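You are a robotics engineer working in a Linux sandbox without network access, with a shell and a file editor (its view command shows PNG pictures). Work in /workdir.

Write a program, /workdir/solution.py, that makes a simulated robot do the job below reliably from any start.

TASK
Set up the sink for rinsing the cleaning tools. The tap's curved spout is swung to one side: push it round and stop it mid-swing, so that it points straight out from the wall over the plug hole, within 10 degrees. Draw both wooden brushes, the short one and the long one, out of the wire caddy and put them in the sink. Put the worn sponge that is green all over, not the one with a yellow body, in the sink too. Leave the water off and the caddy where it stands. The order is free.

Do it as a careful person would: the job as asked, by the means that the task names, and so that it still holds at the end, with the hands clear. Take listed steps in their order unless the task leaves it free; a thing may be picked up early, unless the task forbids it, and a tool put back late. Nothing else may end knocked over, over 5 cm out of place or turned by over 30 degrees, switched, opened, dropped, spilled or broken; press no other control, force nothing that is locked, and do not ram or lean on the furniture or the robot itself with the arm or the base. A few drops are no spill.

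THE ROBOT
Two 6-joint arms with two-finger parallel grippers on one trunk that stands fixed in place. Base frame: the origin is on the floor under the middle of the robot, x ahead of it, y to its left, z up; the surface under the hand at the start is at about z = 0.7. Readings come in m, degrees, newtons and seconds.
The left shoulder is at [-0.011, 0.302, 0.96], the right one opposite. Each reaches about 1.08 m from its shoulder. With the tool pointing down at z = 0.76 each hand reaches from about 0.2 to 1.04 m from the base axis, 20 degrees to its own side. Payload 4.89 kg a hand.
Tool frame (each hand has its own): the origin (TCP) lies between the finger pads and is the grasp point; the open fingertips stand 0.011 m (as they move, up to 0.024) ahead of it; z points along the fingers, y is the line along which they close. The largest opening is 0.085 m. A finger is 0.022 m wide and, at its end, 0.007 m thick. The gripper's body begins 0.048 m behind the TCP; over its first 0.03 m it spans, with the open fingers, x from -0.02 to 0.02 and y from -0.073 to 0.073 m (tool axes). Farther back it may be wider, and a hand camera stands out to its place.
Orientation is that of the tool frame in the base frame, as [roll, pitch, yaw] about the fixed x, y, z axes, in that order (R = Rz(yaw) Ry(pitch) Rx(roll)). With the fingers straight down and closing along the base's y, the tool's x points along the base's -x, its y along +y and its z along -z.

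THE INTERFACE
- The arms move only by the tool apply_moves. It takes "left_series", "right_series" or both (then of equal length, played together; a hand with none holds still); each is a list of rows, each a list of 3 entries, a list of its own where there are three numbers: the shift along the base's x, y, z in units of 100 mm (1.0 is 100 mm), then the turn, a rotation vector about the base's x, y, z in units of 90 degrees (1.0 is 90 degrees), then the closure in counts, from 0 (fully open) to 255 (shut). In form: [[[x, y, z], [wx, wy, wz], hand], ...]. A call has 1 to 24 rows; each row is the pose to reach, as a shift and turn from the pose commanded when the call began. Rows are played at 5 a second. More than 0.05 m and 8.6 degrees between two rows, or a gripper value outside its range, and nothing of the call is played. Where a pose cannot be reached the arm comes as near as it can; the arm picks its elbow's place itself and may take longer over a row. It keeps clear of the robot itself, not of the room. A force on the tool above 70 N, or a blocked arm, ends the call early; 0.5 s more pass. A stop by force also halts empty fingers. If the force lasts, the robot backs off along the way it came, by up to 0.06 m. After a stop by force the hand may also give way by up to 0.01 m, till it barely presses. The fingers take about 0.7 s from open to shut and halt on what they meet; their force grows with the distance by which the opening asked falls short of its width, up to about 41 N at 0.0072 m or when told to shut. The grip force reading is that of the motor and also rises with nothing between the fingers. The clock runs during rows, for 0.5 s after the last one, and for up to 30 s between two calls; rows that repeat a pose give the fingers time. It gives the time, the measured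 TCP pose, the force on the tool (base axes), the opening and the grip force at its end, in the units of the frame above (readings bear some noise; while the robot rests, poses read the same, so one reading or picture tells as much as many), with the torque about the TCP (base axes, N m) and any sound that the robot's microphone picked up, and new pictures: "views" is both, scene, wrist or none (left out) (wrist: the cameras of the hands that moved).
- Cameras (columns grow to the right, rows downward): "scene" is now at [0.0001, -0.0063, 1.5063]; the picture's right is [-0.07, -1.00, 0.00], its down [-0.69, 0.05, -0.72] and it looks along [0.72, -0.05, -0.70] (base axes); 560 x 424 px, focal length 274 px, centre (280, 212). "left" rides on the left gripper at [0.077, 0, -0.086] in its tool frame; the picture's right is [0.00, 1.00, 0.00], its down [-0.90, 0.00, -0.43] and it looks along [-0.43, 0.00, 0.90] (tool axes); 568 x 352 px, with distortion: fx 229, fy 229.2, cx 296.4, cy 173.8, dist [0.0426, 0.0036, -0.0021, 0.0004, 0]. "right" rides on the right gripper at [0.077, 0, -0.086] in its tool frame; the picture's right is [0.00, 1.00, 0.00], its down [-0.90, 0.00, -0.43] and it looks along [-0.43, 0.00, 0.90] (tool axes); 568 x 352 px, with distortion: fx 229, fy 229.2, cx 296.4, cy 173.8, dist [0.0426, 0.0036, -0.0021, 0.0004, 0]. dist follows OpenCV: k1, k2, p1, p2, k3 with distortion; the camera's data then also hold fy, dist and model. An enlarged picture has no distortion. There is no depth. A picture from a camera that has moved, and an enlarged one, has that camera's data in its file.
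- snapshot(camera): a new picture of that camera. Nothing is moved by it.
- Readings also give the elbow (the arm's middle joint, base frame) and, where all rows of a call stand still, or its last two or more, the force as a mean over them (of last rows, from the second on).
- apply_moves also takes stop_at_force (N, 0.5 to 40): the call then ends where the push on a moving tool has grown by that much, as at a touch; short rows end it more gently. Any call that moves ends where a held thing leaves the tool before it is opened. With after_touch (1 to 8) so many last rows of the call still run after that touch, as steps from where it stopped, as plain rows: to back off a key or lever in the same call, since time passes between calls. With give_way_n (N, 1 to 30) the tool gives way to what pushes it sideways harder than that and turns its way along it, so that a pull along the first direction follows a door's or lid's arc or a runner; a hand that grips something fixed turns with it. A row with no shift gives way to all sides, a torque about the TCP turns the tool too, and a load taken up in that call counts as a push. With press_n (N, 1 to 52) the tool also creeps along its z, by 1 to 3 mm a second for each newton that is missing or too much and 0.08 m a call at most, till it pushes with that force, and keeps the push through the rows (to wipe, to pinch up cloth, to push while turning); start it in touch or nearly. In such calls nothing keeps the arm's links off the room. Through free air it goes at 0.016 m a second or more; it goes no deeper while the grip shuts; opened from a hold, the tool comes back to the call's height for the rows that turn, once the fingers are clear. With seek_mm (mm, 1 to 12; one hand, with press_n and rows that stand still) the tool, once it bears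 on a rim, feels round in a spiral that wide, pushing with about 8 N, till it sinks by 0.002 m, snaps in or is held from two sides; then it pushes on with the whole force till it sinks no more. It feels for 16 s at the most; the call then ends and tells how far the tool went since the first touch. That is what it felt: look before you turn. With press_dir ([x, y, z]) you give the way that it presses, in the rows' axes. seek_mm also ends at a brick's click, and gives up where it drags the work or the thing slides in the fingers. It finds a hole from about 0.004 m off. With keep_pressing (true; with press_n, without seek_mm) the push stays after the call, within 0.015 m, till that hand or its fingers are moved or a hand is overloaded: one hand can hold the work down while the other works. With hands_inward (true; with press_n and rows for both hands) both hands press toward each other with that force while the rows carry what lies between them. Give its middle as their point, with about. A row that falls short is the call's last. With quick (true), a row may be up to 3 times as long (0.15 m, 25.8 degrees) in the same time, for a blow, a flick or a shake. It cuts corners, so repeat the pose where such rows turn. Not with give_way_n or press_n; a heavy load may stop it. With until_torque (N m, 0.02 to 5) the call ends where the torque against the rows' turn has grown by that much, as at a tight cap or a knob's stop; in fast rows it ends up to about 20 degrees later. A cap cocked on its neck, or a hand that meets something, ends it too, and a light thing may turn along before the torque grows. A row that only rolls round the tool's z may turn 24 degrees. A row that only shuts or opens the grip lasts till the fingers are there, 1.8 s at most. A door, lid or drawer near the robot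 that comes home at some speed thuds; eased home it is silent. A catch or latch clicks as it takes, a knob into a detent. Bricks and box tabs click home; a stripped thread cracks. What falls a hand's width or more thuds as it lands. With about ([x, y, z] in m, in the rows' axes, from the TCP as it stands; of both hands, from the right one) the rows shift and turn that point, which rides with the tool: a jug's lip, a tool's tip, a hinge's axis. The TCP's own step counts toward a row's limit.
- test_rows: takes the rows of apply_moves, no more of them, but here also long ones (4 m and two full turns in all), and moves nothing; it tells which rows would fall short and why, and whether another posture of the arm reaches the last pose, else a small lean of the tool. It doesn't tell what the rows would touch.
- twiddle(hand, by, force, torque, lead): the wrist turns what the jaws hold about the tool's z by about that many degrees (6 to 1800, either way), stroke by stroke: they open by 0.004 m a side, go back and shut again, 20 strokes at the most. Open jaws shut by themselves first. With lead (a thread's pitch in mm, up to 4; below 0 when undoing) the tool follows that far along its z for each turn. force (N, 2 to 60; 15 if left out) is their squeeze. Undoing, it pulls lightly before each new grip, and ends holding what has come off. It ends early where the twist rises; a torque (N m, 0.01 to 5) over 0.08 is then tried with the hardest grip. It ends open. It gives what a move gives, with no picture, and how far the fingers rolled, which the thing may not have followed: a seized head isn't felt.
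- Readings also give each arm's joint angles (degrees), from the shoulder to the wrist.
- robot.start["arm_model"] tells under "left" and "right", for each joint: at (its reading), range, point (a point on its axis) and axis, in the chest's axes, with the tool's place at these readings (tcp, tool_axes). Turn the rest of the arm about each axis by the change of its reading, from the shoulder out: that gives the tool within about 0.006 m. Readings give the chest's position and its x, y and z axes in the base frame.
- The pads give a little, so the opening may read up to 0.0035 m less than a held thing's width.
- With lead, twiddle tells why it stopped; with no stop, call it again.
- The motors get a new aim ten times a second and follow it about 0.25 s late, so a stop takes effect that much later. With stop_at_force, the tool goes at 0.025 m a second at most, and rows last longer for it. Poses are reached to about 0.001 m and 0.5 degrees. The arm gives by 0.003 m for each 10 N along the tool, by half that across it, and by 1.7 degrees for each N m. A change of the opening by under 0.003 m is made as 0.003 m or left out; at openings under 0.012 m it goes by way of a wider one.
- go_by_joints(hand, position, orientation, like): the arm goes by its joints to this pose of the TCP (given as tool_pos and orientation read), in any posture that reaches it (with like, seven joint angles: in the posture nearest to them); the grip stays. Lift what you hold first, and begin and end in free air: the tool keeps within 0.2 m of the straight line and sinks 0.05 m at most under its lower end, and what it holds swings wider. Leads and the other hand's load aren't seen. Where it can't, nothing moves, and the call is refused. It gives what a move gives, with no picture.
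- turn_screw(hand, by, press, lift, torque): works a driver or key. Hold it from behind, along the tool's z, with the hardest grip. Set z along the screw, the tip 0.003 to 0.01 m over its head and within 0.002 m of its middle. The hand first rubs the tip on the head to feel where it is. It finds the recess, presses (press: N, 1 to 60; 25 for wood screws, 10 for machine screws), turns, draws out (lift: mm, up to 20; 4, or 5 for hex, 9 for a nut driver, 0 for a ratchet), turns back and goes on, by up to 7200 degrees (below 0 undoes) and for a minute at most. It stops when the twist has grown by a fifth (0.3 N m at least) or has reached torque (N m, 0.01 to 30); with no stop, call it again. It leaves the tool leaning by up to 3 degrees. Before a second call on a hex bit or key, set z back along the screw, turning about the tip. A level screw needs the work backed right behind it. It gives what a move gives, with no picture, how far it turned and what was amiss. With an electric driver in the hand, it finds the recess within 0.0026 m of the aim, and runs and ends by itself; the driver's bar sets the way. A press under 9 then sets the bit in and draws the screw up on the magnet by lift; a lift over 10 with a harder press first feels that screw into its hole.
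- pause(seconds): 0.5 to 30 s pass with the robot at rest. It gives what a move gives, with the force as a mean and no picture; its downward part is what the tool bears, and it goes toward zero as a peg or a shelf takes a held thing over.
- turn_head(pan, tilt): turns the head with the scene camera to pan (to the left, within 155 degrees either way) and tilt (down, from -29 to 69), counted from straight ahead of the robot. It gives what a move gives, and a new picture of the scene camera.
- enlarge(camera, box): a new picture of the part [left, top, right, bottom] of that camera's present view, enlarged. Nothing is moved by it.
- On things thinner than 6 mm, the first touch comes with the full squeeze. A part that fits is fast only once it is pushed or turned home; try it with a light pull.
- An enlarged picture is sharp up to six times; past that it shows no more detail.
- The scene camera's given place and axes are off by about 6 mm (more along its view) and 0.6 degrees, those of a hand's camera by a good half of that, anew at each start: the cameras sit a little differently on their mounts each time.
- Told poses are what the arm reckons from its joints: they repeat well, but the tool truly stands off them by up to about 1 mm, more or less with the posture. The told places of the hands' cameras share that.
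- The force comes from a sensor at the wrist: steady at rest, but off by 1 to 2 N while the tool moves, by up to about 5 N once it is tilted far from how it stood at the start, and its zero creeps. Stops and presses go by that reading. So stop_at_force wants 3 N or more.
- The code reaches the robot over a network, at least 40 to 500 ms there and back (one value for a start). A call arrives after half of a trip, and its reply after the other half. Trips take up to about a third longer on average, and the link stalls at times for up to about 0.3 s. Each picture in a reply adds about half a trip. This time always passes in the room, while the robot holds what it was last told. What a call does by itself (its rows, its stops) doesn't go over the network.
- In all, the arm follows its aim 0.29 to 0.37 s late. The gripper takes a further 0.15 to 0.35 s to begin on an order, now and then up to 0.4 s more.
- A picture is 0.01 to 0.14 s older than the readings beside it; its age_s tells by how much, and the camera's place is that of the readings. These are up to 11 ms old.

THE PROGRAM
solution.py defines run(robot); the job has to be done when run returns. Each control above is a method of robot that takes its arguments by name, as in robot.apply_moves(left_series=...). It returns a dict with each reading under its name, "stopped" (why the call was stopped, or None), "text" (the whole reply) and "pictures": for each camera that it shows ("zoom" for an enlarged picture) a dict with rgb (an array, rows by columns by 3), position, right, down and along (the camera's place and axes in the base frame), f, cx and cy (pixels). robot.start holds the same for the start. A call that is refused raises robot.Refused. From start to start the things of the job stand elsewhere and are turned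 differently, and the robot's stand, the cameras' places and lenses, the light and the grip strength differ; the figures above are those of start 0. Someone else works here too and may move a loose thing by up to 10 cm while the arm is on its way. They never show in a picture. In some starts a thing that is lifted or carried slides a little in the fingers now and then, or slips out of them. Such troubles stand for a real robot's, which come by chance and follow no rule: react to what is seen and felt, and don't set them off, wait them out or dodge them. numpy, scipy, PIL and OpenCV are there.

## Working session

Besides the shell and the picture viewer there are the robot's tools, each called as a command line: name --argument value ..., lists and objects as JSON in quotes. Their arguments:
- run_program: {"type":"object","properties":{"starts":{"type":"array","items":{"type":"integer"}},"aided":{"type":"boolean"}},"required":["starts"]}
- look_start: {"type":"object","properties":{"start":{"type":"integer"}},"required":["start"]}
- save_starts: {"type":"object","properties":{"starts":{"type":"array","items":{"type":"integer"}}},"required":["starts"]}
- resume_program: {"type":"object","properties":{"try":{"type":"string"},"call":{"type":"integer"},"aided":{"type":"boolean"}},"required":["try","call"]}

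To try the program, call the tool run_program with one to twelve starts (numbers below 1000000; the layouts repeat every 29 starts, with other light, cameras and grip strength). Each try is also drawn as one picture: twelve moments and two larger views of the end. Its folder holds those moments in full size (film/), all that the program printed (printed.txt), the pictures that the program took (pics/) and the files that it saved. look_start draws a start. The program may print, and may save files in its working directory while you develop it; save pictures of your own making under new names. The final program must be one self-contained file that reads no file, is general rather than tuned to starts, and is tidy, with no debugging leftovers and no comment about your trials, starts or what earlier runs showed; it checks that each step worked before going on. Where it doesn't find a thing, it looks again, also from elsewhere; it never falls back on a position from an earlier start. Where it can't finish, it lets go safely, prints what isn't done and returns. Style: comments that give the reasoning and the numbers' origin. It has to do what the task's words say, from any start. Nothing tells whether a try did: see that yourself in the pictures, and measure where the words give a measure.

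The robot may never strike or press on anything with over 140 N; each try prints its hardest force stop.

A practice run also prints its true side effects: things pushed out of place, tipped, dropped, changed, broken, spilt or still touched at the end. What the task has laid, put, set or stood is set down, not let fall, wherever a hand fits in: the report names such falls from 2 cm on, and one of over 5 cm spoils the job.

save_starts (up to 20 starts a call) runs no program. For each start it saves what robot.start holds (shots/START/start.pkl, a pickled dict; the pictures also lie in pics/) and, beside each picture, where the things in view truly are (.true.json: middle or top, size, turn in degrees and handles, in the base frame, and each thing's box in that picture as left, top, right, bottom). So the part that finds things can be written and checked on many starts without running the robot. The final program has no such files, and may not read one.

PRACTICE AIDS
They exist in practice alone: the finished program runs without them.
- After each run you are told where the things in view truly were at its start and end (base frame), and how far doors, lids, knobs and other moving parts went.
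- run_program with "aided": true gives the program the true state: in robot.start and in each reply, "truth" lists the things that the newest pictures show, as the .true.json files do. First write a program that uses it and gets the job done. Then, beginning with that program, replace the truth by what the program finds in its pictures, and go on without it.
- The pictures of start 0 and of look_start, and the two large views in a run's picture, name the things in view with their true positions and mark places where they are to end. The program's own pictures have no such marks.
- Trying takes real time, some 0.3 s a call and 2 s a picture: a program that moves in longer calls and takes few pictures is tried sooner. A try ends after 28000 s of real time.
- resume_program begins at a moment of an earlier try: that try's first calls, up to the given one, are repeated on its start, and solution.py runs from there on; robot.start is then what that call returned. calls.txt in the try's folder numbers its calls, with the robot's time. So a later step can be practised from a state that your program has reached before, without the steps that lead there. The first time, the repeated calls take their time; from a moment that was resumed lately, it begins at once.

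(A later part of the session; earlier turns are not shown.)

run_program --starts '[201,202,203,204,205,206,207,208,209,210,211,212]'

```text
start 201: the program ran to its end; ended at 183 s after 93 calls; force stops 0; side effects: none; picture: runs/016_start201/film.png
truly, at the start (base frame, m): tap spout middle [0.758, -0.157, 1.193], turned to 50.0 degrees (shut 0.0, open 55.0); wooden dish brush middle [0.86, -0.26, 1.03], turned 146.0 degrees; sink bowl top [0.563, -0.085, 0.7], turned -90.0 degrees; coconut fibre pot brush middle [0.812, -0.265, 1.004], turned 130.0 degrees; worn stained sponge middle [0.479, 0.389, 0.916]
truly, at the end (base frame, m): tap spout middle [0.723, -0.082, 1.193], turned to -0.4 degrees (shut 0.0, open 55.0); wooden dish brush middle [0.522, -0.203, 0.721], turned 180.0 degrees; sink bowl top [0.563, -0.085, 0.7], turned -90.0 degrees; coconut fibre pot brush middle [0.539, -0.301, 0.732], turned 53.0 degrees; worn stained sponge middle [0.523, 0.086, 0.716]; dish cloth middle [0.433, 0.572, 0.912], its own corners [[0.402, 0.611, 0.901], [0.376, 0.52, 0.901], [0.506, 0.5, 0.901], [0.528, 0.705, 0.904]], 32% lying open
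truly, parts that move: tap spout turns from 0 (shut) to 55 (open) degrees: 50 at the start, -0.4 to 50 on the way, -0.4 at the end; soap pump slides from 0 (shut) to 11 (open) mm: -0 at the start, -0 to -0 on the way, -0 at the end; tap lever turns from 0 (shut) to 18 (open) degrees: 0 at the start, 0 to 0 on the way, 0 at the end; tap heat hub turns from 0 (shut) to 70 (open) degrees: -0 at the start, -0 to -0 on the way, -0 at the end; clip jaw turns from -20 (shut) to 24 (open) degrees: -0 at the start, -0 to -0 on the way, -0 at the end; right sink cupboard door turns from 0 (shut) to 108 (open) degrees: 0 at the start, 0 to 0 on the way, 0 at the end; dishwasher program dial turns from 0 (shut) to 240 (open) degrees: 0 at the start, 0 to 0 on the way, 0 at the end; left sink cupboard door turns from 0 (shut) to 108 (open) degrees: 0 at the start, 0 to 0 on the way, 0 at the end

start 202: the program ran to its end; ended at 170 s after 93 calls; force stops 0; side effects: none; picture: runs/016_start202/film.png
truly, at the start (base frame, m): tap spout middle [0.708, -0.257, 1.193], turned to 50.0 degrees (shut 0.0, open 55.0); wooden dish brush middle [0.81, -0.36, 1.03], turned 146.0 degrees; sink bowl top [0.513, -0.185, 0.7], turned -90.0 degrees; coconut fibre pot brush middle [0.762, -0.365, 1.004], turned 130.0 degrees; worn stained sponge middle [0.606, 0.265, 0.916]
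truly, at the end (base frame, m): tap spout middle [0.673, -0.182, 1.193], turned to -0.3 degrees (shut 0.0, open 55.0); wooden dish brush middle [0.458, -0.302, 0.721], turned 180.0 degrees; sink bowl top [0.513, -0.185, 0.7], turned -90.0 degrees; coconut fibre pot brush middle [0.481, -0.4, 0.732], turned 54.0 degrees; worn stained sponge middle [0.471, -0.018, 0.716]; dish cloth middle [0.383, 0.472, 0.912], its own corners [[0.352, 0.511, 0.901], [0.326, 0.42, 0.901], [0.456, 0.4, 0.901], [0.478, 0.605, 0.904]], 32% lying open; tap lever middle [0.782, -0.27, 1.033], turned to 0.0 degrees (shut 0.0, open 18.0); tap heat hub middle [0.77, -0.245, 0.997], turned to -0.0 degrees (shut 0.0, open 70.0); soap pump middle [0.791, -0.474, 1.051], slid to -0.0 (shut 0.0, open 0.011)
truly, parts that move: tap spout turns from 0 (shut) to 55 (open) degrees: 50 at the start, -0.3 to 50 on the way, -0.3 at the end; tap lever turns from 0 (shut) to 18 (open) degrees: 0 at the start, 0 to 0 on the way, 0 at the end; soap pump slides from 0 (shut) to 11 (open) mm: -0 at the start, -0 to -0 on the way, -0 at the end; tap heat hub turns from 0 (shut) to 70 (open) degrees: -0 at the start, -0 to -0 on the way, -0 at the end; clip jaw turns from -20 (shut) to 24 (open) degrees: -0 at the start, -0 to -0 on the way, -0 at the end; right sink cupboard door turns from 0 (shut) to 108 (open) degrees: 0 at the start, 0 to 0 on the way, 0 at the end; dishwasher wall switch turns from -10 (shut) to 10 (open) degrees: 10 at the start, 10 to 10 on the way, 10 at the end; left sink cupboard door turns from 0 (shut) to 108 (open) degrees: 0 at the start, 0 to 0 on the way, 0 at the end

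start 203: the program ran to its end; ended at 174 s after 93 calls; force stops 0; side effects: none; picture: runs/016_start203/film.png
truly, at the start (base frame, m): tap spout middle [0.708, -0.207, 1.193], turned to 50.0 degrees (shut 0.0, open 55.0); wooden dish brush middle [0.81, -0.31, 1.03], turned 146.0 degrees; sink bowl top [0.513, -0.135, 0.7], turned -90.0 degrees; coconut fibre pot brush middle [0.762, -0.315, 1.004], turned 130.0 degrees; worn stained sponge middle [0.437, 0.335, 0.916]; soap pump middle [0.791, -0.424, 1.051], slid to -0.0 (shut 0.0, open 0.011); tap lever middle [0.782, -0.22, 1.033], turned to 0.0 degrees (shut 0.0, open 18.0); pump collar middle [0.798, -0.424, 0.985], turned -91.0 degrees; clip jaw middle [0.723, -0.384, 0.924], turned to -0.0 degrees (shut -20.0, open 24.0); tap heat hub middle [0.77, -0.195, 0.997], turned to -0.0 degrees (shut 0.0, open 70.0)
truly, at the end (base frame, m): tap spout middle [0.673, -0.132, 1.193], turned to 0.0 degrees (shut 0.0, open 55.0); wooden dish brush middle [0.467, -0.256, 0.721], turned 179.0 degrees; sink bowl top [0.513, -0.135, 0.7], turned -90.0 degrees; coconut fibre pot brush middle [0.487, -0.35, 0.732], turned 52.0 degrees; worn stained sponge middle [0.478, 0.027, 0.716]; dish cloth middle [0.383, 0.522, 0.912], its own corners [[0.352, 0.561, 0.901], [0.326, 0.47, 0.901], [0.456, 0.45, 0.901], [0.478, 0.655, 0.904]], 32% lying open; soap pump middle [0.79, -0.423, 1.051], slid to -0.0 (shut 0.0, open 0.011); tap lever middle [0.782, -0.22, 1.033], turned to 0.0 degrees (shut 0.0, open 18.0); pump collar middle [0.797, -0.424, 0.985], turned -90.0 degrees; tap heat hub middle [0.77, -0.195, 0.997], turned to -0.0 degrees (shut 0.0, open 70.0); clip jaw middle [0.722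, -0.385, 0.923], turned to -0.0 degrees (shut -20.0, open 24.0)
truly, parts that move: tap spout turns from 0 (shut) to 55 (open) degrees: 50 at the start, 0 to 50 on the way, 0 at the end; soap pump slides from 0 (shut) to 11 (open) mm: -0 at the start, -0 to -0 on the way, -0 at the end; tap lever turns from 0 (shut) to 18 (open) degrees: 0 at the start, 0 to 0 on the way, 0 at the end; clip jaw turns from -20 (shut) to 24 (open) degrees: -0 at the start, -0 to -0 on the way, -0 at the end; tap heat hub turns from 0 (shut) to 70 (open) degrees: -0 at the start, -0 to -0 on the way, -0 at the end; right sink cupboard door turns from 0 (shut) to 108 (open) degrees: 0 at the start, 0 to 0 on the way, 0 at the end; dishwasher program dial turns from 0 (shut) to 240 (open) degrees: 0 at the start, 0 to 0 on the way, 0 at the end; left sink cupboard door turns from 0 (shut) to 108 (open) degrees: 0 at the start, 0 to 0 on the way, 0 at the end

start 204: the program ran to its end; ended at 206 s after 110 calls; force stops 1, the hardest at 70 N; side effects: none; picture: runs/016_start204/film.png
truly, at the start (base frame, m): tap spout middle [0.708, -0.257, 1.193], turned to 50.0 degrees (shut 0.0, open 55.0); wooden dish brush middle [0.81, -0.36, 1.03], turned 146.0 degrees; sink bowl top [0.513, -0.185, 0.7], turned -90.0 degrees; coconut fibre pot brush middle [0.762, -0.365, 1.004], turned 130.0 degrees; worn stained sponge middle [0.398, 0.29, 0.916]; tap lever middle [0.782, -0.27, 1.033], turned to 0.0 degrees (shut 0.0, open 18.0); soap pump middle [0.791, -0.474, 1.051], slid to -0.0 (shut 0.0, open 0.011); tap heat hub middle [0.77, -0.245, 0.997], turned to -0.0 degrees (shut 0.0, open 70.0); pump collar middle [0.798, -0.474, 0.985], turned -91.0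 degrees; clip jaw middle [0.723, -0.434, 0.924], turned to -0.0 degrees (shut -20.0, open 24.0)
truly, at the end (base frame, m): tap spout middle [0.673, -0.182, 1.193], turned to -0.1 degrees (shut 0.0, open 55.0); wooden dish brush middle [0.457, -0.305, 0.721], turned 179.0 degrees; sink bowl top [0.513, -0.185, 0.7], turned -90.0 degrees; coconut fibre pot brush middle [0.482, -0.353, 0.732], turned 53.0 degrees; worn stained sponge middle [0.468, -0.023, 0.716]; dish cloth middle [0.383, 0.472, 0.912], its own corners [[0.352, 0.511, 0.901], [0.326, 0.42, 0.901], [0.456, 0.4, 0.901], [0.478, 0.605, 0.904]], 32% lying open; tap lever middle [0.782, -0.27, 1.033], turned to 0.0 degrees (shut 0.0, open 18.0); tap heat hub middle [0.77, -0.245, 0.997], turned to -0.0 degrees (shut 0.0, open 70.0); soap pump middle [0.791, -0.474, 1.051], slid to -0.0 (shut 0.0, open 0.011)
truly, parts that move: tap spout turns from 0 (shut) to 55 (open) degrees: 50 at the start, -0.1 to 50 on the way, -0.1 at the end; tap lever turns from 0 (shut) to 18 (open) degrees: 0 at the start, 0 to 0 on the way, 0 at the end; soap pump slides from 0 (shut) to 11 (open) mm: -0 at the start, -0 to -0 on the way, -0 at the end; tap heat hub turns from 0 (shut) to 70 (open) degrees: -0 at the start, -0 to -0 on the way, -0 at the end; clip jaw turns from -20 (shut) to 24 (open) degrees: -0 at the start, -0 to -0 on the way, -0 at the end; right sink cupboard door turns from 0 (shut) to 108 (open) degrees: 0 at the start, 0 to 0 on the way, 0 at the end; dishwasher program dial turns from 0 (shut) to 240 (open) degrees: 0 at the start, 0 to 0 on the way, 0 at the end; left sink cupboard door turns from 0 (shut) to 108 (open) degrees: 0 at the start, 0 to 0 on the way, 0 at the end

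start 205: the program ran to its end; ended at 175 s after 93 calls; force stops 0; side effects: none; picture: runs/016_start205/film.png
truly, at the start (base frame, m): tap spout middle [0.708, -0.257, 1.193], turned to 50.0 degrees (shut 0.0, open 55.0); wooden dish brush middle [0.81, -0.36, 1.03], turned 146.0 degrees; sink bowl top [0.513, -0.185, 0.7], turned -90.0 degrees; coconut fibre pot brush middle [0.762, -0.365, 1.004], turned 130.0 degrees; worn stained sponge middle [0.635, 0.289, 0.916]
truly, at the end (base frame, m): tap spout middle [0.673, -0.181, 1.193], turned to -0.8 degrees (shut 0.0, open 55.0); wooden dish brush middle [0.462, -0.305, 0.721], turned 177.0 degrees; sink bowl top [0.513, -0.185, 0.7], turned -90.0 degrees; coconut fibre pot brush middle [0.484, -0.397, 0.732], turned 51.0 degrees; worn stained sponge middle [0.475, -0.016, 0.716]; dish cloth middle [0.383, 0.472, 0.912], its own corners [[0.352, 0.511, 0.901], [0.326, 0.42, 0.901], [0.456, 0.4, 0.901], [0.478, 0.605, 0.904]], 32% lying open; tap lever middle [0.782, -0.27, 1.033], turned to 0.0 degrees (shut 0.0, open 18.0); tap heat hub middle [0.77, -0.245, 0.997], turned to -0.0 degrees (shut 0.0, open 70.0); soap pump middle [0.791, -0.473, 1.051], slid to -0.0 (shut 0.0, open 0.011)
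truly, parts that move: tap spout turns from 0 (shut) to 55 (open) degrees: 50 at the start, -0.8 to 50 on the way, -0.8 at the end; tap lever turns from 0 (shut) to 18 (open) degrees: 0 at the start, 0 to 0 on the way, 0 at the end; soap pump slides from 0 (shut) to 11 (open) mm: -0 at the start, -0 to -0 on the way, -0 at the end; tap heat hub turns from 0 (shut) to 70 (open) degrees: -0 at the start, -0 to -0 on the way, -0 at the end; clip jaw turns from -20 (shut) to 24 (open) degrees: -0 at the start, -0 to -0 on the way, -0 at the end; right sink cupboard door turns from 0 (shut) to 108 (open) degrees: 0 at the start, 0 to 0 on the way, 0 at the end; dishwasher wall switch turns from -10 (shut) to 10 (open) degrees: 10 at the start, 10 to 10 on the way, 10 at the end; left sink cupboard door turns from 0 (shut) to 108 (open) degrees: 0 at the start, 0 to 0 on the way, 0 at the end

start 206: the program ran to its end; ended at 176 s after 93 calls; force stops 0; side effects: none; picture: runs/016_start206/film.png
truly, at the start (base frame, m): tap spout middle [0.708, -0.207, 1.193], turned to 50.0 degrees (shut 0.0, open 55.0); wooden dish brush middle [0.81, -0.31, 1.03], turned 146.0 degrees; sink bowl top [0.513, -0.135, 0.7], turned -90.0 degrees; coconut fibre pot brush middle [0.762, -0.315, 1.004], turned 130.0 degrees; worn stained sponge middle [0.401, 0.345, 0.916]
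truly, at the end (base frame, m): tap spout middle [0.673, -0.132, 1.193], turned to -0.4 degrees (shut 0.0, open 55.0); wooden dish brush middle [0.466, -0.257, 0.721], turned 179.0 degrees; sink bowl top [0.513, -0.135, 0.7], turned -90.0 degrees; coconut fibre pot brush middle [0.486, -0.353, 0.732], turned 54.0 degrees; worn stained sponge middle [0.476, 0.029, 0.716]; dish cloth middle [0.383, 0.522, 0.912], its own corners [[0.352, 0.561, 0.901], [0.326, 0.47, 0.901], [0.456, 0.45, 0.901], [0.478, 0.655, 0.904]], 32% lying open; soap pump middle [0.791, -0.424, 1.051], slid to -0.0 (shut 0.0, open 0.011); tap lever middle [0.782, -0.22, 1.033], turned to 0.0 degrees (shut 0.0, open 18.0); pump collar middle [0.798, -0.424, 0.985], turned -91.0 degrees; tap heat hub middle [0.77, -0.195, 0.997], turned to -0.0 degrees (shut 0.0, open 70.0); clip jaw middle [0.722, -0.384, 0.924], turned to -0.0 degrees (shut -20.0, open 24.0)
truly, parts that move: tap spout turns from 0 (shut) to 55 (open) degrees: 50 at the start, -0.4 to 50 on the way, -0.4 at the end; soap pump slides from 0 (shut) to 11 (open) mm: -0 at the start, -0 to -0 on the way, -0 at the end; tap lever turns from 0 (shut) to 18 (open) degrees: 0 at the start, 0 to 0 on the way, 0 at the end; tap heat hub turns from 0 (shut) to 70 (open) degrees: -0 at the start, -0 to -0 on the way, -0 at the end; clip jaw turns from -20 (shut) to 24 (open) degrees: -0 at the start, -0 to -0 on the way, -0 at the end; right sink cupboard door turns from 0 (shut) to 108 (open) degrees: 0 at the start, 0 to 0 on the way, 0 at the end; dishwasher program dial turns from 0 (shut) to 240 (open) degrees: 0 at the start, 0 to 0 on the way, 0 at the end; left sink cupboard door turns from 0 (shut) to 108 (open) degrees: 0 at the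 start, 0 to 0 on the way, 0 at the end

start 207: the program ran to its end; ended at 179 s after 93 calls; force stops 0; side effects: none; picture: runs/016_start207/film.png
truly, at the start (base frame, m): tap spout middle [0.708, -0.207, 1.193], turned to 50.0 degrees (shut 0.0, open 55.0); wooden dish brush middle [0.81, -0.31, 1.03], turned 146.0 degrees; sink bowl top [0.513, -0.135, 0.7], turned -90.0 degrees; coconut fibre pot brush middle [0.762, -0.315, 1.004], turned 130.0 degrees; worn stained sponge middle [0.507, 0.35, 0.916]; soap pump middle [0.791, -0.424, 1.051], slid to -0.0 (shut 0.0, open 0.011); tap lever middle [0.782, -0.22, 1.033], turned to 0.0 degrees (shut 0.0, open 18.0); pump collar middle [0.798, -0.424, 0.985], turned -91.0 degrees; tap heat hub middle [0.77, -0.195, 0.997], turned to -0.0 degrees (shut 0.0, open 70.0); clip jaw middle [0.723, -0.384, 0.924], turned to -0.0 degrees (shut -20.0, open 24.0)
truly, at the end (base frame, m): tap spout middle [0.673, -0.133, 1.193], turned to 0.3 degrees (shut 0.0, open 55.0); wooden dish brush middle [0.461, -0.266, 0.721], turned 176.0 degrees; sink bowl top [0.513, -0.135, 0.7], turned -90.0 degrees; coconut fibre pot brush middle [0.481, -0.354, 0.732], turned 56.0 degrees; worn stained sponge middle [0.47, 0.024, 0.716]; dish cloth middle [0.383, 0.522, 0.912], its own corners [[0.352, 0.561, 0.901], [0.326, 0.47, 0.901], [0.456, 0.45, 0.901], [0.478, 0.655, 0.904]], 32% lying open; soap pump middle [0.79, -0.423, 1.051], slid to -0.0 (shut 0.0, open 0.011); tap lever middle [0.782, -0.22, 1.033], turned to 0.0 degrees (shut 0.0, open 18.0); pump collar middle [0.797, -0.424, 0.985], turned -90.0 degrees; tap heat hub middle [0.77, -0.195, 0.997], turned to -0.0 degrees (shut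 0.0, open 70.0); clip jaw middle [0.722, -0.385, 0.923], turned to -0.0 degrees (shut -20.0, open 24.0)
truly, parts that move: tap spout turns from 0 (shut) to 55 (open) degrees: 50 at the start, 0.3 to 50 on the way, 0.3 at the end; soap pump slides from 0 (shut) to 11 (open) mm: -0 at the start, -0 to -0 on the way, -0 at the end; tap lever turns from 0 (shut) to 18 (open) degrees: 0 at the start, 0 to 0 on the way, 0 at the end; tap heat hub turns from 0 (shut) to 70 (open) degrees: -0 at the start, -0 to -0 on the way, -0 at the end; clip jaw turns from -20 (shut) to 24 (open) degrees: -0 at the start, -0 to -0 on the way, -0 at the end; right sink cupboard door turns from 0 (shut) to 108 (open) degrees: 0 at the start, 0 to 0 on the way, 0 at the end; dishwasher wall switch turns from -10 (shut) to 10 (open) degrees: 10 at the start, 10 to 10 on the way, 10 at the end; left sink cupboard door turns from 0 (shut) to 108 (open) degrees: 0 at the start, 0 to 0 on the way, 0 at the end

start 208: the program ran to its end; ended at 181 s after 93 calls; force stops 0; side effects: none; picture: runs/016_start208/film.png
truly, at the start (base frame, m): tap spout middle [0.708, -0.157, 1.193], turned to 50.0 degrees (shut 0.0, open 55.0); wooden dish brush middle [0.81, -0.26, 1.03], turned 146.0 degrees; sink bowl top [0.513, -0.085, 0.7], turned -90.0 degrees; coconut fibre pot brush middle [0.762, -0.265, 1.004], turned 130.0 degrees; worn stained sponge middle [0.376, 0.393, 0.916]
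truly, at the end (base frame, m): tap spout middle [0.673, -0.083, 1.193], turned to 0.4 degrees (shut 0.0, open 55.0); wooden dish brush middle [0.467, -0.206, 0.721], turned -179.0 degrees; sink bowl top [0.513, -0.085, 0.7], turned -90.0 degrees; coconut fibre pot brush middle [0.49, -0.304, 0.732], turned 48.0 degrees; worn stained sponge middle [0.476, 0.068, 0.716]; soap pump middle [0.79, -0.373, 1.051], slid to -0.0 (shut 0.0, open 0.011); pump collar middle [0.798, -0.374, 0.985], turned -90.0 degrees; tap lever middle [0.782, -0.17, 1.033], turned to 0.0 degrees (shut 0.0, open 18.0); clip jaw middle [0.722, -0.334, 0.923], turned to -0.0 degrees (shut -20.0, open 24.0); dish cloth middle [0.383, 0.572, 0.912], its own corners [[0.352, 0.611, 0.901], [0.326, 0.52, 0.901], [0.456, 0.5, 0.901], [0.478, 0.705, 0.904]], 32% lying open
truly, parts that move: tap spout turns from 0 (shut) to 55 (open) degrees: 50 at the start, 0.4 to 50 on the way, 0.4 at the end; soap pump slides from 0 (shut) to 11 (open) mm: -0 at the start, -0 to -0 on the way, -0 at the end; tap lever turns from 0 (shut) to 18 (open) degrees: 0 at the start, 0 to 0 on the way, 0 at the end; tap heat hub turns from 0 (shut) to 70 (open) degrees: -0 at the start, -0 to -0 on the way, -0 at the end; clip jaw turns from -20 (shut) to 24 (open) degrees: -0 at the start, -0 to -0 on the way, -0 at the end; right sink cupboard door turns from 0 (shut) to 108 (open) degrees: 0 at the start, 0 to 0 on the way, 0 at the end; dishwasher program dial turns from 0 (shut) to 240 (open) degrees: 0 at the start, 0 to 0 on the way, 0 at the end; left sink cupboard door turns from 0 (shut) to 108 (open) degrees: 0 at the start, 0 to 0 on the way, 0 at the end

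start 209: the program ran to its end; ended at 125 s after 73 calls; force stops 1, the hardest at 70 N; side effects: tap spout is still touched; picture: runs/016_start209/film.png
truly, at the start (base frame, m): tap spout middle [0.708, -0.207, 1.193], turned to 50.0 degrees (shut 0.0, open 55.0); wooden dish brush middle [0.81, -0.31, 1.03], turned 146.0 degrees; sink bowl top [0.513, -0.135, 0.7], turned -90.0 degrees; coconut fibre pot brush middle [0.762, -0.315, 1.004], turned 130.0 degrees; worn stained sponge middle [0.323, 0.334, 0.916]
truly, at the end (base frame, m): tap spout middle [0.714, -0.212, 1.193], turned to 55.0 degrees (shut 0.0, open 55.0); wooden dish brush middle [0.81, -0.31, 1.03], turned 146.0 degrees; sink bowl top [0.513, -0.135, 0.7], turned -90.0 degrees; coconut fibre pot brush middle [0.762, -0.315, 1.004], turned 130.0 degrees; worn stained sponge middle [0.323, 0.334, 0.916]; tap lever middle [0.782, -0.22, 1.033], turned to 0.0 degrees (shut 0.0, open 18.0); soap pump middle [0.791, -0.424, 1.051], slid to -0.0 (shut 0.0, open 0.011); pump collar middle [0.798, -0.424, 0.985], turned -91.0 degrees; tap heat hub middle [0.77, -0.195, 0.997], turned to -0.0 degrees (shut 0.0, open 70.0); clip jaw middle [0.723, -0.384, 0.924], turned to -0.0 degrees (shut -20.0, open 24.0); wire hanging clip middle [0.747, -0.383, 0.935], turned -90.0 degrees; soap dispenser middle [0.798, -0.424, 0.98], turned -91.0 degrees; wire sink caddy middle [0.805, -0.366, 0.958], turned -90.0 degrees; wooden chopping board middle [0.881, -0.24, 1.093], turned -90.0 degrees; striped knitted scrubber middle [0.728, -0.38, 0.86], its own corners [[0.726, -0.337, 0.813], [0.727, -0.412, 0.805], [0.735, -0.423, 0.906], [0.728, -0.349, 0.915]], 15% lying open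; dish cloth middle [0.383, 0.522, 0.912], its own corners [[0.352, 0.561, 0.901], [0.326, 0.47, 0.901], [0.456, 0.45, 0.901], [0.478, 0.655, 0.904]], 32% lying open
truly, parts that move: tap spout turns from 0 (shut) to 55 (open) degrees: 50 at the start, 0.2 to 55 on the way, 55 at the end; soap pump slides from 0 (shut) to 11 (open) mm: -0 at the start, -0 to -0 on the way, -0 at the end; tap lever turns from 0 (shut) to 18 (open) degrees: 0 at the start, 0 to 0 on the way, 0 at the end; tap heat hub turns from 0 (shut) to 70 (open) degrees: -0 at the start, -0 to -0 on the way, -0 at the end; clip jaw turns from -20 (shut) to 24 (open) degrees: -0 at the start, -0 to -0 on the way, -0 at the end
Not done: the short brush is not in the sink (the fingers met something in front of the short brush).
Stopped (stopped in row 3 (right hand): the force on the tool passed its limit at 70 N (the readings are from after the stop); the commanded pose is now the measured one). Not done: the long brush is not in the sink; the green sponge is not in the sink; the spout has not stayed over the plug hole.

start 210: the program ran to its end; ended at 169 s after 93 calls; force stops 0; side effects: none; picture: runs/016_start210/film.png
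truly, at the start (base frame, m): tap spout middle [0.708, -0.207, 1.193], turned to 50.0 degrees (shut 0.0, open 55.0); wooden dish brush middle [0.81, -0.31, 1.03], turned 146.0 degrees; sink bowl top [0.513, -0.135, 0.7], turned -90.0 degrees; coconut fibre pot brush middle [0.762, -0.315, 1.004], turned 130.0 degrees; worn stained sponge middle [0.701, 0.323, 0.916]
truly, at the end (base frame, m): tap spout middle [0.673, -0.131, 1.193], turned to -1.0 degrees (shut 0.0, open 55.0); wooden dish brush middle [0.467, -0.254, 0.721], turned 177.0 degrees; sink bowl top [0.513, -0.135, 0.7], turned -90.0 degrees; coconut fibre pot brush middle [0.484, -0.35, 0.732], turned 53.0 degrees; worn stained sponge middle [0.48, 0.035, 0.716]; dish cloth middle [0.383, 0.522, 0.912], its own corners [[0.352, 0.561, 0.901], [0.326, 0.47, 0.901], [0.456, 0.45, 0.901], [0.478, 0.655, 0.904]], 32% lying open; soap pump middle [0.791, -0.423, 1.051], slid to -0.0 (shut 0.0, open 0.011); tap lever middle [0.782, -0.22, 1.033], turned to 0.0 degrees (shut 0.0, open 18.0); pump collar middle [0.798, -0.424, 0.985], turned -91.0 degrees; tap heat hub middle [0.77, -0.195, 0.997], turned to -0.0 degrees (shut 0.0, open 70.0); clip jaw middle [0.722, -0.384, 0.924], turned to -0.0 degrees (shut -20.0, open 24.0)
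truly, parts that move: tap spout turns from 0 (shut) to 55 (open) degrees: 50 at the start, -1 to 50 on the way, -1 at the end; soap pump slides from 0 (shut) to 11 (open) mm: -0 at the start, -0 to -0 on the way, -0 at the end; tap lever turns from 0 (shut) to 18 (open) degrees: 0 at the start, 0 to 0 on the way, 0 at the end; tap heat hub turns from 0 (shut) to 70 (open) degrees: -0 at the start, -0 to -0 on the way, -0 at the end; clip jaw turns from -20 (shut) to 24 (open) degrees: -0 at the start, -0 to -0 on the way, -0 at the end; right sink cupboard door turns from 0 (shut) to 108 (open) degrees: 0 at the start, 0 to 0 on the way, 0 at the end; dishwasher wall switch turns from -10 (shut) to 10 (open) degrees: 10 at the start, 10 to 10 on the way, 10 at the end; left sink cupboard door turns from 0 (shut) to 108 (open) degrees: 0 at the start, 0 to 0 on the way, 0 at the end

start 211: the program ran to its end; ended at 178 s after 93 calls; force stops 0; side effects: none; picture: runs/016_start211/film.png
truly, at the start (base frame, m): tap spout middle [0.708, -0.207, 1.193], turned to 50.0 degrees (shut 0.0, open 55.0); wooden dish brush middle [0.81, -0.31, 1.03], turned 146.0 degrees; sink bowl top [0.513, -0.135, 0.7], turned -90.0 degrees; coconut fibre pot brush middle [0.762, -0.315, 1.004], turned 130.0 degrees; worn stained sponge middle [0.572, 0.31, 0.916]; tap lever middle [0.782, -0.22, 1.033], turned to 0.0 degrees (shut 0.0, open 18.0)
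truly, at the end (base frame, m): tap spout middle [0.673, -0.13, 1.193], turned to -1.7 degrees (shut 0.0, open 55.0); wooden dish brush middle [0.462, -0.253, 0.721], turned 174.0 degrees; sink bowl top [0.513, -0.135, 0.7], turned -90.0 degrees; coconut fibre pot brush middle [0.477, -0.347, 0.732], turned 54.0 degrees; worn stained sponge middle [0.478, 0.037, 0.716]; dish cloth middle [0.383, 0.522, 0.912], its own corners [[0.352, 0.561, 0.901], [0.326, 0.47, 0.901], [0.456, 0.45, 0.901], [0.478, 0.655, 0.904]], 32% lying open; soap pump middle [0.79, -0.424, 1.051], slid to -0.0 (shut 0.0, open 0.011); tap lever middle [0.782, -0.22, 1.033], turned to 0.0 degrees (shut 0.0, open 18.0); pump collar middle [0.797, -0.424, 0.985], turned -90.0 degrees; tap heat hub middle [0.77, -0.195, 0.997], turned to -0.0 degrees (shut 0.0, open 70.0)
truly, parts that move: tap spout turns from 0 (shut) to 55 (open) degrees: 50 at the start, -1.7 to 50 on the way, -1.7 at the end; tap lever turns from 0 (shut) to 18 (open) degrees: 0 at the start, 0 to 0 on the way, 0 at the end; soap pump slides from 0 (shut) to 11 (open) mm: -0 at the start, -0 to -0 on the way, -0 at the end; tap heat hub turns from 0 (shut) to 70 (open) degrees: -0 at the start, -0 to -0 on the way, -0 at the end; clip jaw turns from -20 (shut) to 24 (open) degrees: -0 at the start, -0 to -0 on the way, -0 at the end; right sink cupboard door turns from 0 (shut) to 108 (open) degrees: 0 at the start, 0 to 0 on the way, 0 at the end; dishwasher wall switch turns from -10 (shut) to 10 (open) degrees: 10 at the start, 10 to 10 on the way, 10 at the end; left sink cupboard door turns from 0 (shut) to 108 (open) degrees: 0 at the start, 0 to 0 on the way, 0 at the end

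start 212: the program ran to its end; ended at 165 s after 93 calls; force stops 0; side effects: none; picture: runs/016_start212/film.png
truly, at the start (base frame, m): tap spout middle [0.708, -0.157, 1.193], turned to 50.0 degrees (shut 0.0, open 55.0); wooden dish brush middle [0.81, -0.26, 1.03], turned 146.0 degrees; sink bowl top [0.513, -0.085, 0.7], turned -90.0 degrees; coconut fibre pot brush middle [0.762, -0.265, 1.004], turned 130.0 degrees; worn stained sponge middle [0.581, 0.384, 0.916]
truly, at the end (base frame, m): tap spout middle [0.673, -0.082, 1.193], turned to -0.2 degrees (shut 0.0, open 55.0); wooden dish brush middle [0.467, -0.208, 0.721], turned 178.0 degrees; sink bowl top [0.513, -0.085, 0.7], turned -90.0 degrees; coconut fibre pot brush middle [0.488, -0.303, 0.732], turned 53.0 degrees; worn stained sponge middle [0.482, 0.076, 0.716]; soap pump middle [0.791, -0.373, 1.051], slid to -0.0 (shut 0.0, open 0.011); pump collar middle [0.798, -0.374, 0.985], turned -91.0 degrees; tap lever middle [0.782, -0.17, 1.033], turned to 0.0 degrees (shut 0.0, open 18.0); dish cloth middle [0.383, 0.572, 0.912], its own corners [[0.352, 0.611, 0.901], [0.326, 0.52, 0.901], [0.456, 0.5, 0.901], [0.478, 0.705, 0.904]], 32% lying open
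truly, parts that move: tap spout turns from 0 (shut) to 55 (open) degrees: 50 at the start, -0.2 to 50 on the way, -0.2 at the end; soap pump slides from 0 (shut) to 11 (open) mm: -0 at the start, -0 to -0 on the way, -0 at the end; tap lever turns from 0 (shut) to 18 (open) degrees: 0 at the start, 0 to 0 on the way, 0 at the end; tap heat hub turns from 0 (shut) to 70 (open) degrees: -0 at the start, -0 to -0 on the way, -0 at the end; clip jaw turns from -20 (shut) to 24 (open) degrees: -0 at the start, -0 to -0 on the way, -0 at the end; right sink cupboard door turns from 0 (shut) to 108 (open) degrees: 0 at the start, 0 to 0 on the way, 0 at the end; dishwasher wall switch turns from -10 (shut) to 10 (open) degrees: 10 at the start, 10 to 10 on the way, 10 at the end; left sink cupboard door turns from 0 (shut) to 108 (open) degrees: 0 at the start, 0 to 0 on the way, 0 at the end
```

```bash
cd /workdir && python3 summ.py 'runs/016_start204' 'runs/016_start209' | cut -c1-1500; sed -n 1,12p runs/016_start209/log.txt | cut -c1-200; sed -n 17,50p runs/016_start209/trace.txt | cut -c1-135; grep -n "limit" -B3 -A3 runs/016_start204/trace.txt | cut -c1-170
```

```text
204     L0.47 L0.53 S0.22 T50/0.42 T0/0.35 st0.58/0.28 c0.68 <<STOP 40 78.1 stopped in row 4 (right hand): the force on the tool passed its limit at 70 N (the readings are from after the stop); the commanded pose >> <<TROUBLE stopped in row 4 (right hand): the force on the tool passed its limit at 70 N (the readings are from after the stop); the commanded pose is no>> dT0.724 st0.33/0.64 st0.33/0.63 ly0.25 st0.62/0 c0.62 dT0.726 ly0.25 sp0.20 g0.20 g0.20 g0.20 dT0.731 r0.19/0.14 in0.18 T0/0.35 
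209     L0.44 L0.51 S0.17 T51/0.42 T1/0.32 st0.63/0.27 c0.66 <<TROUBLE the fingers met something in front of the short brush>> st0.62/0.28 c0.66 <<TROUBLE the fingers met something in front of the short brush>> st0.63/0.28 c0.70 <<TROUBLE the fingers met something in front of the short brush>> <<TROUBLE the right hand fell short of its pose>> <<STOP 73 124.5 stopped in row 3 (right hand): the force on the tool passed its limit at 70 N (the readings are from after the stop); the commanded pose>> Not done: the short brush is not in the sink (the fingers met something in front of the short brush).
Stopped (stopped in row 3 (right hand): the force on the tool passed its limit at 70 N (the readings are from after the stop); the commanded pose is now the measured one). Not done: the long brush is not in the sink; the green sponge is not in the sink; the spout has not stayed over the plug hole.
lens left [78.9308, -2.264, -87.7474] 0.444 [0.017899999395012856, 0.030400000512599945, -0.04830000177025795]
lens right [77.8481, -0.5158, -89.8191] 0.5195 [0.0754999965429306, 0.03550000116229057, -0.11100000143051147]
sink [0.5371, -0.1233, 0.0] 0.5 0.1751
tap [0.7711, -0.131, 0.0] 51.25 0.4209
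tap [0.7711, -0.131, 0.0] 0.625 0.3254
standing short brush [-0.0023, -0.1891, 1.004] [-0.0249, 0.0748, 0.9969] 0.6305 0.2779
check [0.0, -0.0004, 0.0] 0.6673
TROUBLE the fingers met something in front of the short brush
standing short brush [-0.0016, -0.1891, 1.004] [0.0, 0.0748, 0.9972] 0.6298 0.2841
check [0.0, -0.0008, 0.0] 0.6681
TROUBLE the fingers met something in front of the short brush
standing short brush [-0.0023, -0.1894, 1.004] [-0.0992, 0.0744, 0.9923] 0.6395 0.2893
(24, right, 44.8, (0.5176, -0.1029, 1.131), (179.8, 69.8, -179.7), (-1.5, -1, 2.4), 0.0853, 0.1, 33.8, ())
(25, right, 47.2, (0.6086, -0.3028, 1.1), (-179.7, 66.1, -179.1), (-1.3, -0.6, 2.4), 0.0861, 0.8, -3.3, ())
(26, right, 48.5, (0.674, -0.3256, 1.067), (-179.6, 65.9, -177.3), (-2.2, -0.6, 1.7), 0.0853, 0.4, -7.1, ())
(29, right, 50.3, (0.6822, -0.2779, 1.067), (179, 66.2, 157.5), (-1.1, -0.6, 1.8), 0.0853, 0, 11.7, ())
(32, right, 57.5, (0.6799, -0.2796, 1.067), (178.5, 66.4, 157.2), (-9, -6.9, -0.2), 0.0543, 3.7, 11.5, ())
(33, right, 59.1, (0.7038, -0.317, 1.024), (-164.1, 72, -164.5), (-0.8, -0.8, 2.7), 0.0505, 0, -3.7, ())
(35, right, 60.5, (0.7101, -0.3171, 1.023), (-164.3, 72.2, -164.4), (-2.3, -1.6, 1.7), 0.0505, 0, -3.8, (stopped in row 1 (right hand):
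(36, right, 62.4, (0.7099, -0.3171, 1.023), (-164.3, 72.2, -164.4), (-1.7, -1.6, 2.1), 0.0705, 0.1, -3.8, ())
(37, right, 63.7, (0.6144, -0.316, 1.052), (-164.2, 72.2, -164.4), (-1.4, -0.9, 2.5), 0.0705, 0, -4.8, ())
(38, right, 66.7, (0.4488, -0.32, 1.271), (-179.9, 0, -180), (-0.4, -0.3, -0.1), 0.0705, 0.2, -5, ())
(39, right, 68.8, (0.4491, -0.3205, 1.27), (-179.9, -0.2, 180), (0.1, -0.1, 0.2), 0.0853, 0.1, -5.1, ())
(40, right, 71.5, (0.6091, -0.3015, 1.101), (-179.7, 65.8, -179.4), (-1.4, -0.9, 2.2), 0.0853, 0.1, -3, ())
(41, right, 72.8, (0.6747, -0.3266, 1.066), (-179.9, 66.2, -177.3), (-1.3, -1.1, 2.9), 0.0853, 0, -7.5, ())
(44, right, 74.5, (0.6816, -0.2771, 1.067), (178.8, 66, 157.4), (-2.2, -1.3, 2.2), 0.0853, 0, 11.7, ())
(47, right, 78.1, (0.6795, -0.2787, 1.067), (178.3, 66.3, 157), (-11.2, -6.2, 0.5), 0.0543, 3.8, 11.6, ())
(48, right, 80.3, (0.7045, -0.3179, 1.024), (-164.7, 72.1, -165.3), (-1.1, -0.5, 2.5), 0.0505, 0, -3.7, ())
(50, right, 81.7, (0.7101, -0.3176, 1.022), (-164.8, 72.3, -165.2), (-2.2, -1.4, 2.6), 0.0505, 0, -3.7, (stopped in row 1 (right hand):
(51, right, 83.6, (0.71, -0.3175, 1.023), (-164.8, 72.3, -165.2), (-1.7, -0.7, 2.8), 0.0713, 0.1, -3.7, ())
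(52, right, 84.9, (0.6141, -0.3162, 1.051), (-164.7, 72.3, -165.2), (-1.2, -0.7, 2.6), 0.0713, 0, -4.6, ())
(53, right, 88.6, (0.4514, -0.3202, 1.27), (179.8, 0, -179.7), (0, -0.4, 0), 0.0713, 0, -5.2, ())
(54, right, 91.6, (0.4504, -0.3202, 1.271), (179.8, 0.1, -179.7), (-0.3, -0.2, 0), 0.0853, 0, -5.2, ())
(55, right, 94.3, (0.6088, -0.302, 1.1), (-179.9, 65.7, -179.5), (-1.6, -1.1, 2.7), 0.0853, 0, -3.1, ())
(56, right, 95.6, (0.6742, -0.3262, 1.067), (179, 66.2, -178.5), (-1.3, -0.8, 2), 0.0853, 0.1, -7.4, ())
(59, right, 97.4, (0.6821, -0.2777, 1.067), (-179.9, 66, 158.8), (-1.6, -1.1, 2.1), 0.0853, 0.1, 11.7, ())
(62, right, 104.5, (0.6797, -0.2793, 1.067), (179.5, 66.4, 158.3), (-11, -6.5, 0.1), 0.0548, 3.4, 11.6, ())
(63, right, 106.9, (0.7045, -0.3174, 1.024), (-164.2, 72, -164.5), (-1.4, -0.6, 2.8), 0.05, 0.1, -3.8, ())
(65, right, 108.3, (0.7102, -0.3176, 1.022), (-164.2, 72.2, -164.5), (-2.7, -0.9, 1.7), 0.05, 0.1, -3.8, (stopped in row 1 (right hand)
(66, right, 110.2, (0.71, -0.3176, 1.022), (-164.2, 72.2, -164.5), (-1.9, -0.6, 2.4), 0.0699, 0, -3.8, ())
(67, right, 111.5, (0.6147, -0.3159, 1.051), (-164.2, 72.2, -164.4), (-0.7, -1, 2.2), 0.0699, 0, -4.6, ())
(68, right, 115.2, (0.4502, -0.3203, 1.27), (-179.9, -0.4, 179.9), (-0.2, 0.5, 0.4), 0.0699, 0.1, -5, ())
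(69, right, 118, (0.4503, -0.3203, 1.27), (-179.9, -0.4, 179.9), (0.1, 0.3, 0.1), 0.0848, 0, -5, ())
(70, right, 120.7, (0.6078, -0.3018, 1.1), (179.9, 65.9, -179.5), (-1.2, -0.9, 2.4), 0.0848, 0, -3.3, ())
(71, right, 122, (0.6705, -0.3165, 1.098), (179.9, 66.3, -176.9), (-13.8, 26.3, 1.1), 0.0856, 0.8, -6.6, ())
(72, right, 123.5, (0.6706, -0.3165, 1.098), (179.8, 66.3, -176.9), (-13, 26.1, 1.5), 0.0856, 2, -6.6, ())
25-(37, right, 66.5, (0.7354, -0.3734, 1.102), (178.2, 81.1, 178), (5.1, -3, -1.5), 0.0163, 22.9, -11.6, ())
26-(38, right, 68.3, (0.6552, -0.3729, 1.112), (178.2, 81.1, 178.1), (5.2, -2.1, -1.9), 0.0163, 22.7, -14.3, ())
27-(39, right, 72.9, (0.4683, -0.4014, 0.8306), (179.9, -15.3, -179.9), (-0.4, 0.9, 0), 0.0163, 22.5, -14.3, ())
28:(40, right, 78.1, (0.4679, -0.4015, 0.7264), (179.9, -15.3, -179.9), (-0.5, 0.7, 0.7), 0.0163, 22.3, -14.3, (stops so far: 1, the hardest at 70 N, stopped in row 4 (ri
29-(41, right, 81.5, (0.468, -0.351, 0.8302), (179.8, -0.1, -179.8), (0.5, -0.2, 0), 0.0163, 22.5, -9.4, (stops so far: 1, the hardest at 70 N))
30-(42, right, 86.9, (0.4678, -0.3512, 0.7246), (-179.9, -0.3, 179.7), (0.6, -0.2, 0.7), 0.0163, 22.8, -9.2, (stops so far: 1, the hardest at 70 N, stopped in row 4 (righ
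31-(43, right, 88.9, (0.4678, -0.3512, 0.7246), (-179.8, -0.3, 179.7), (-0.2, -0.3, 0.3), 0.0365, 0, -9.2, (stops so far: 1, the hardest at 70 N))
```

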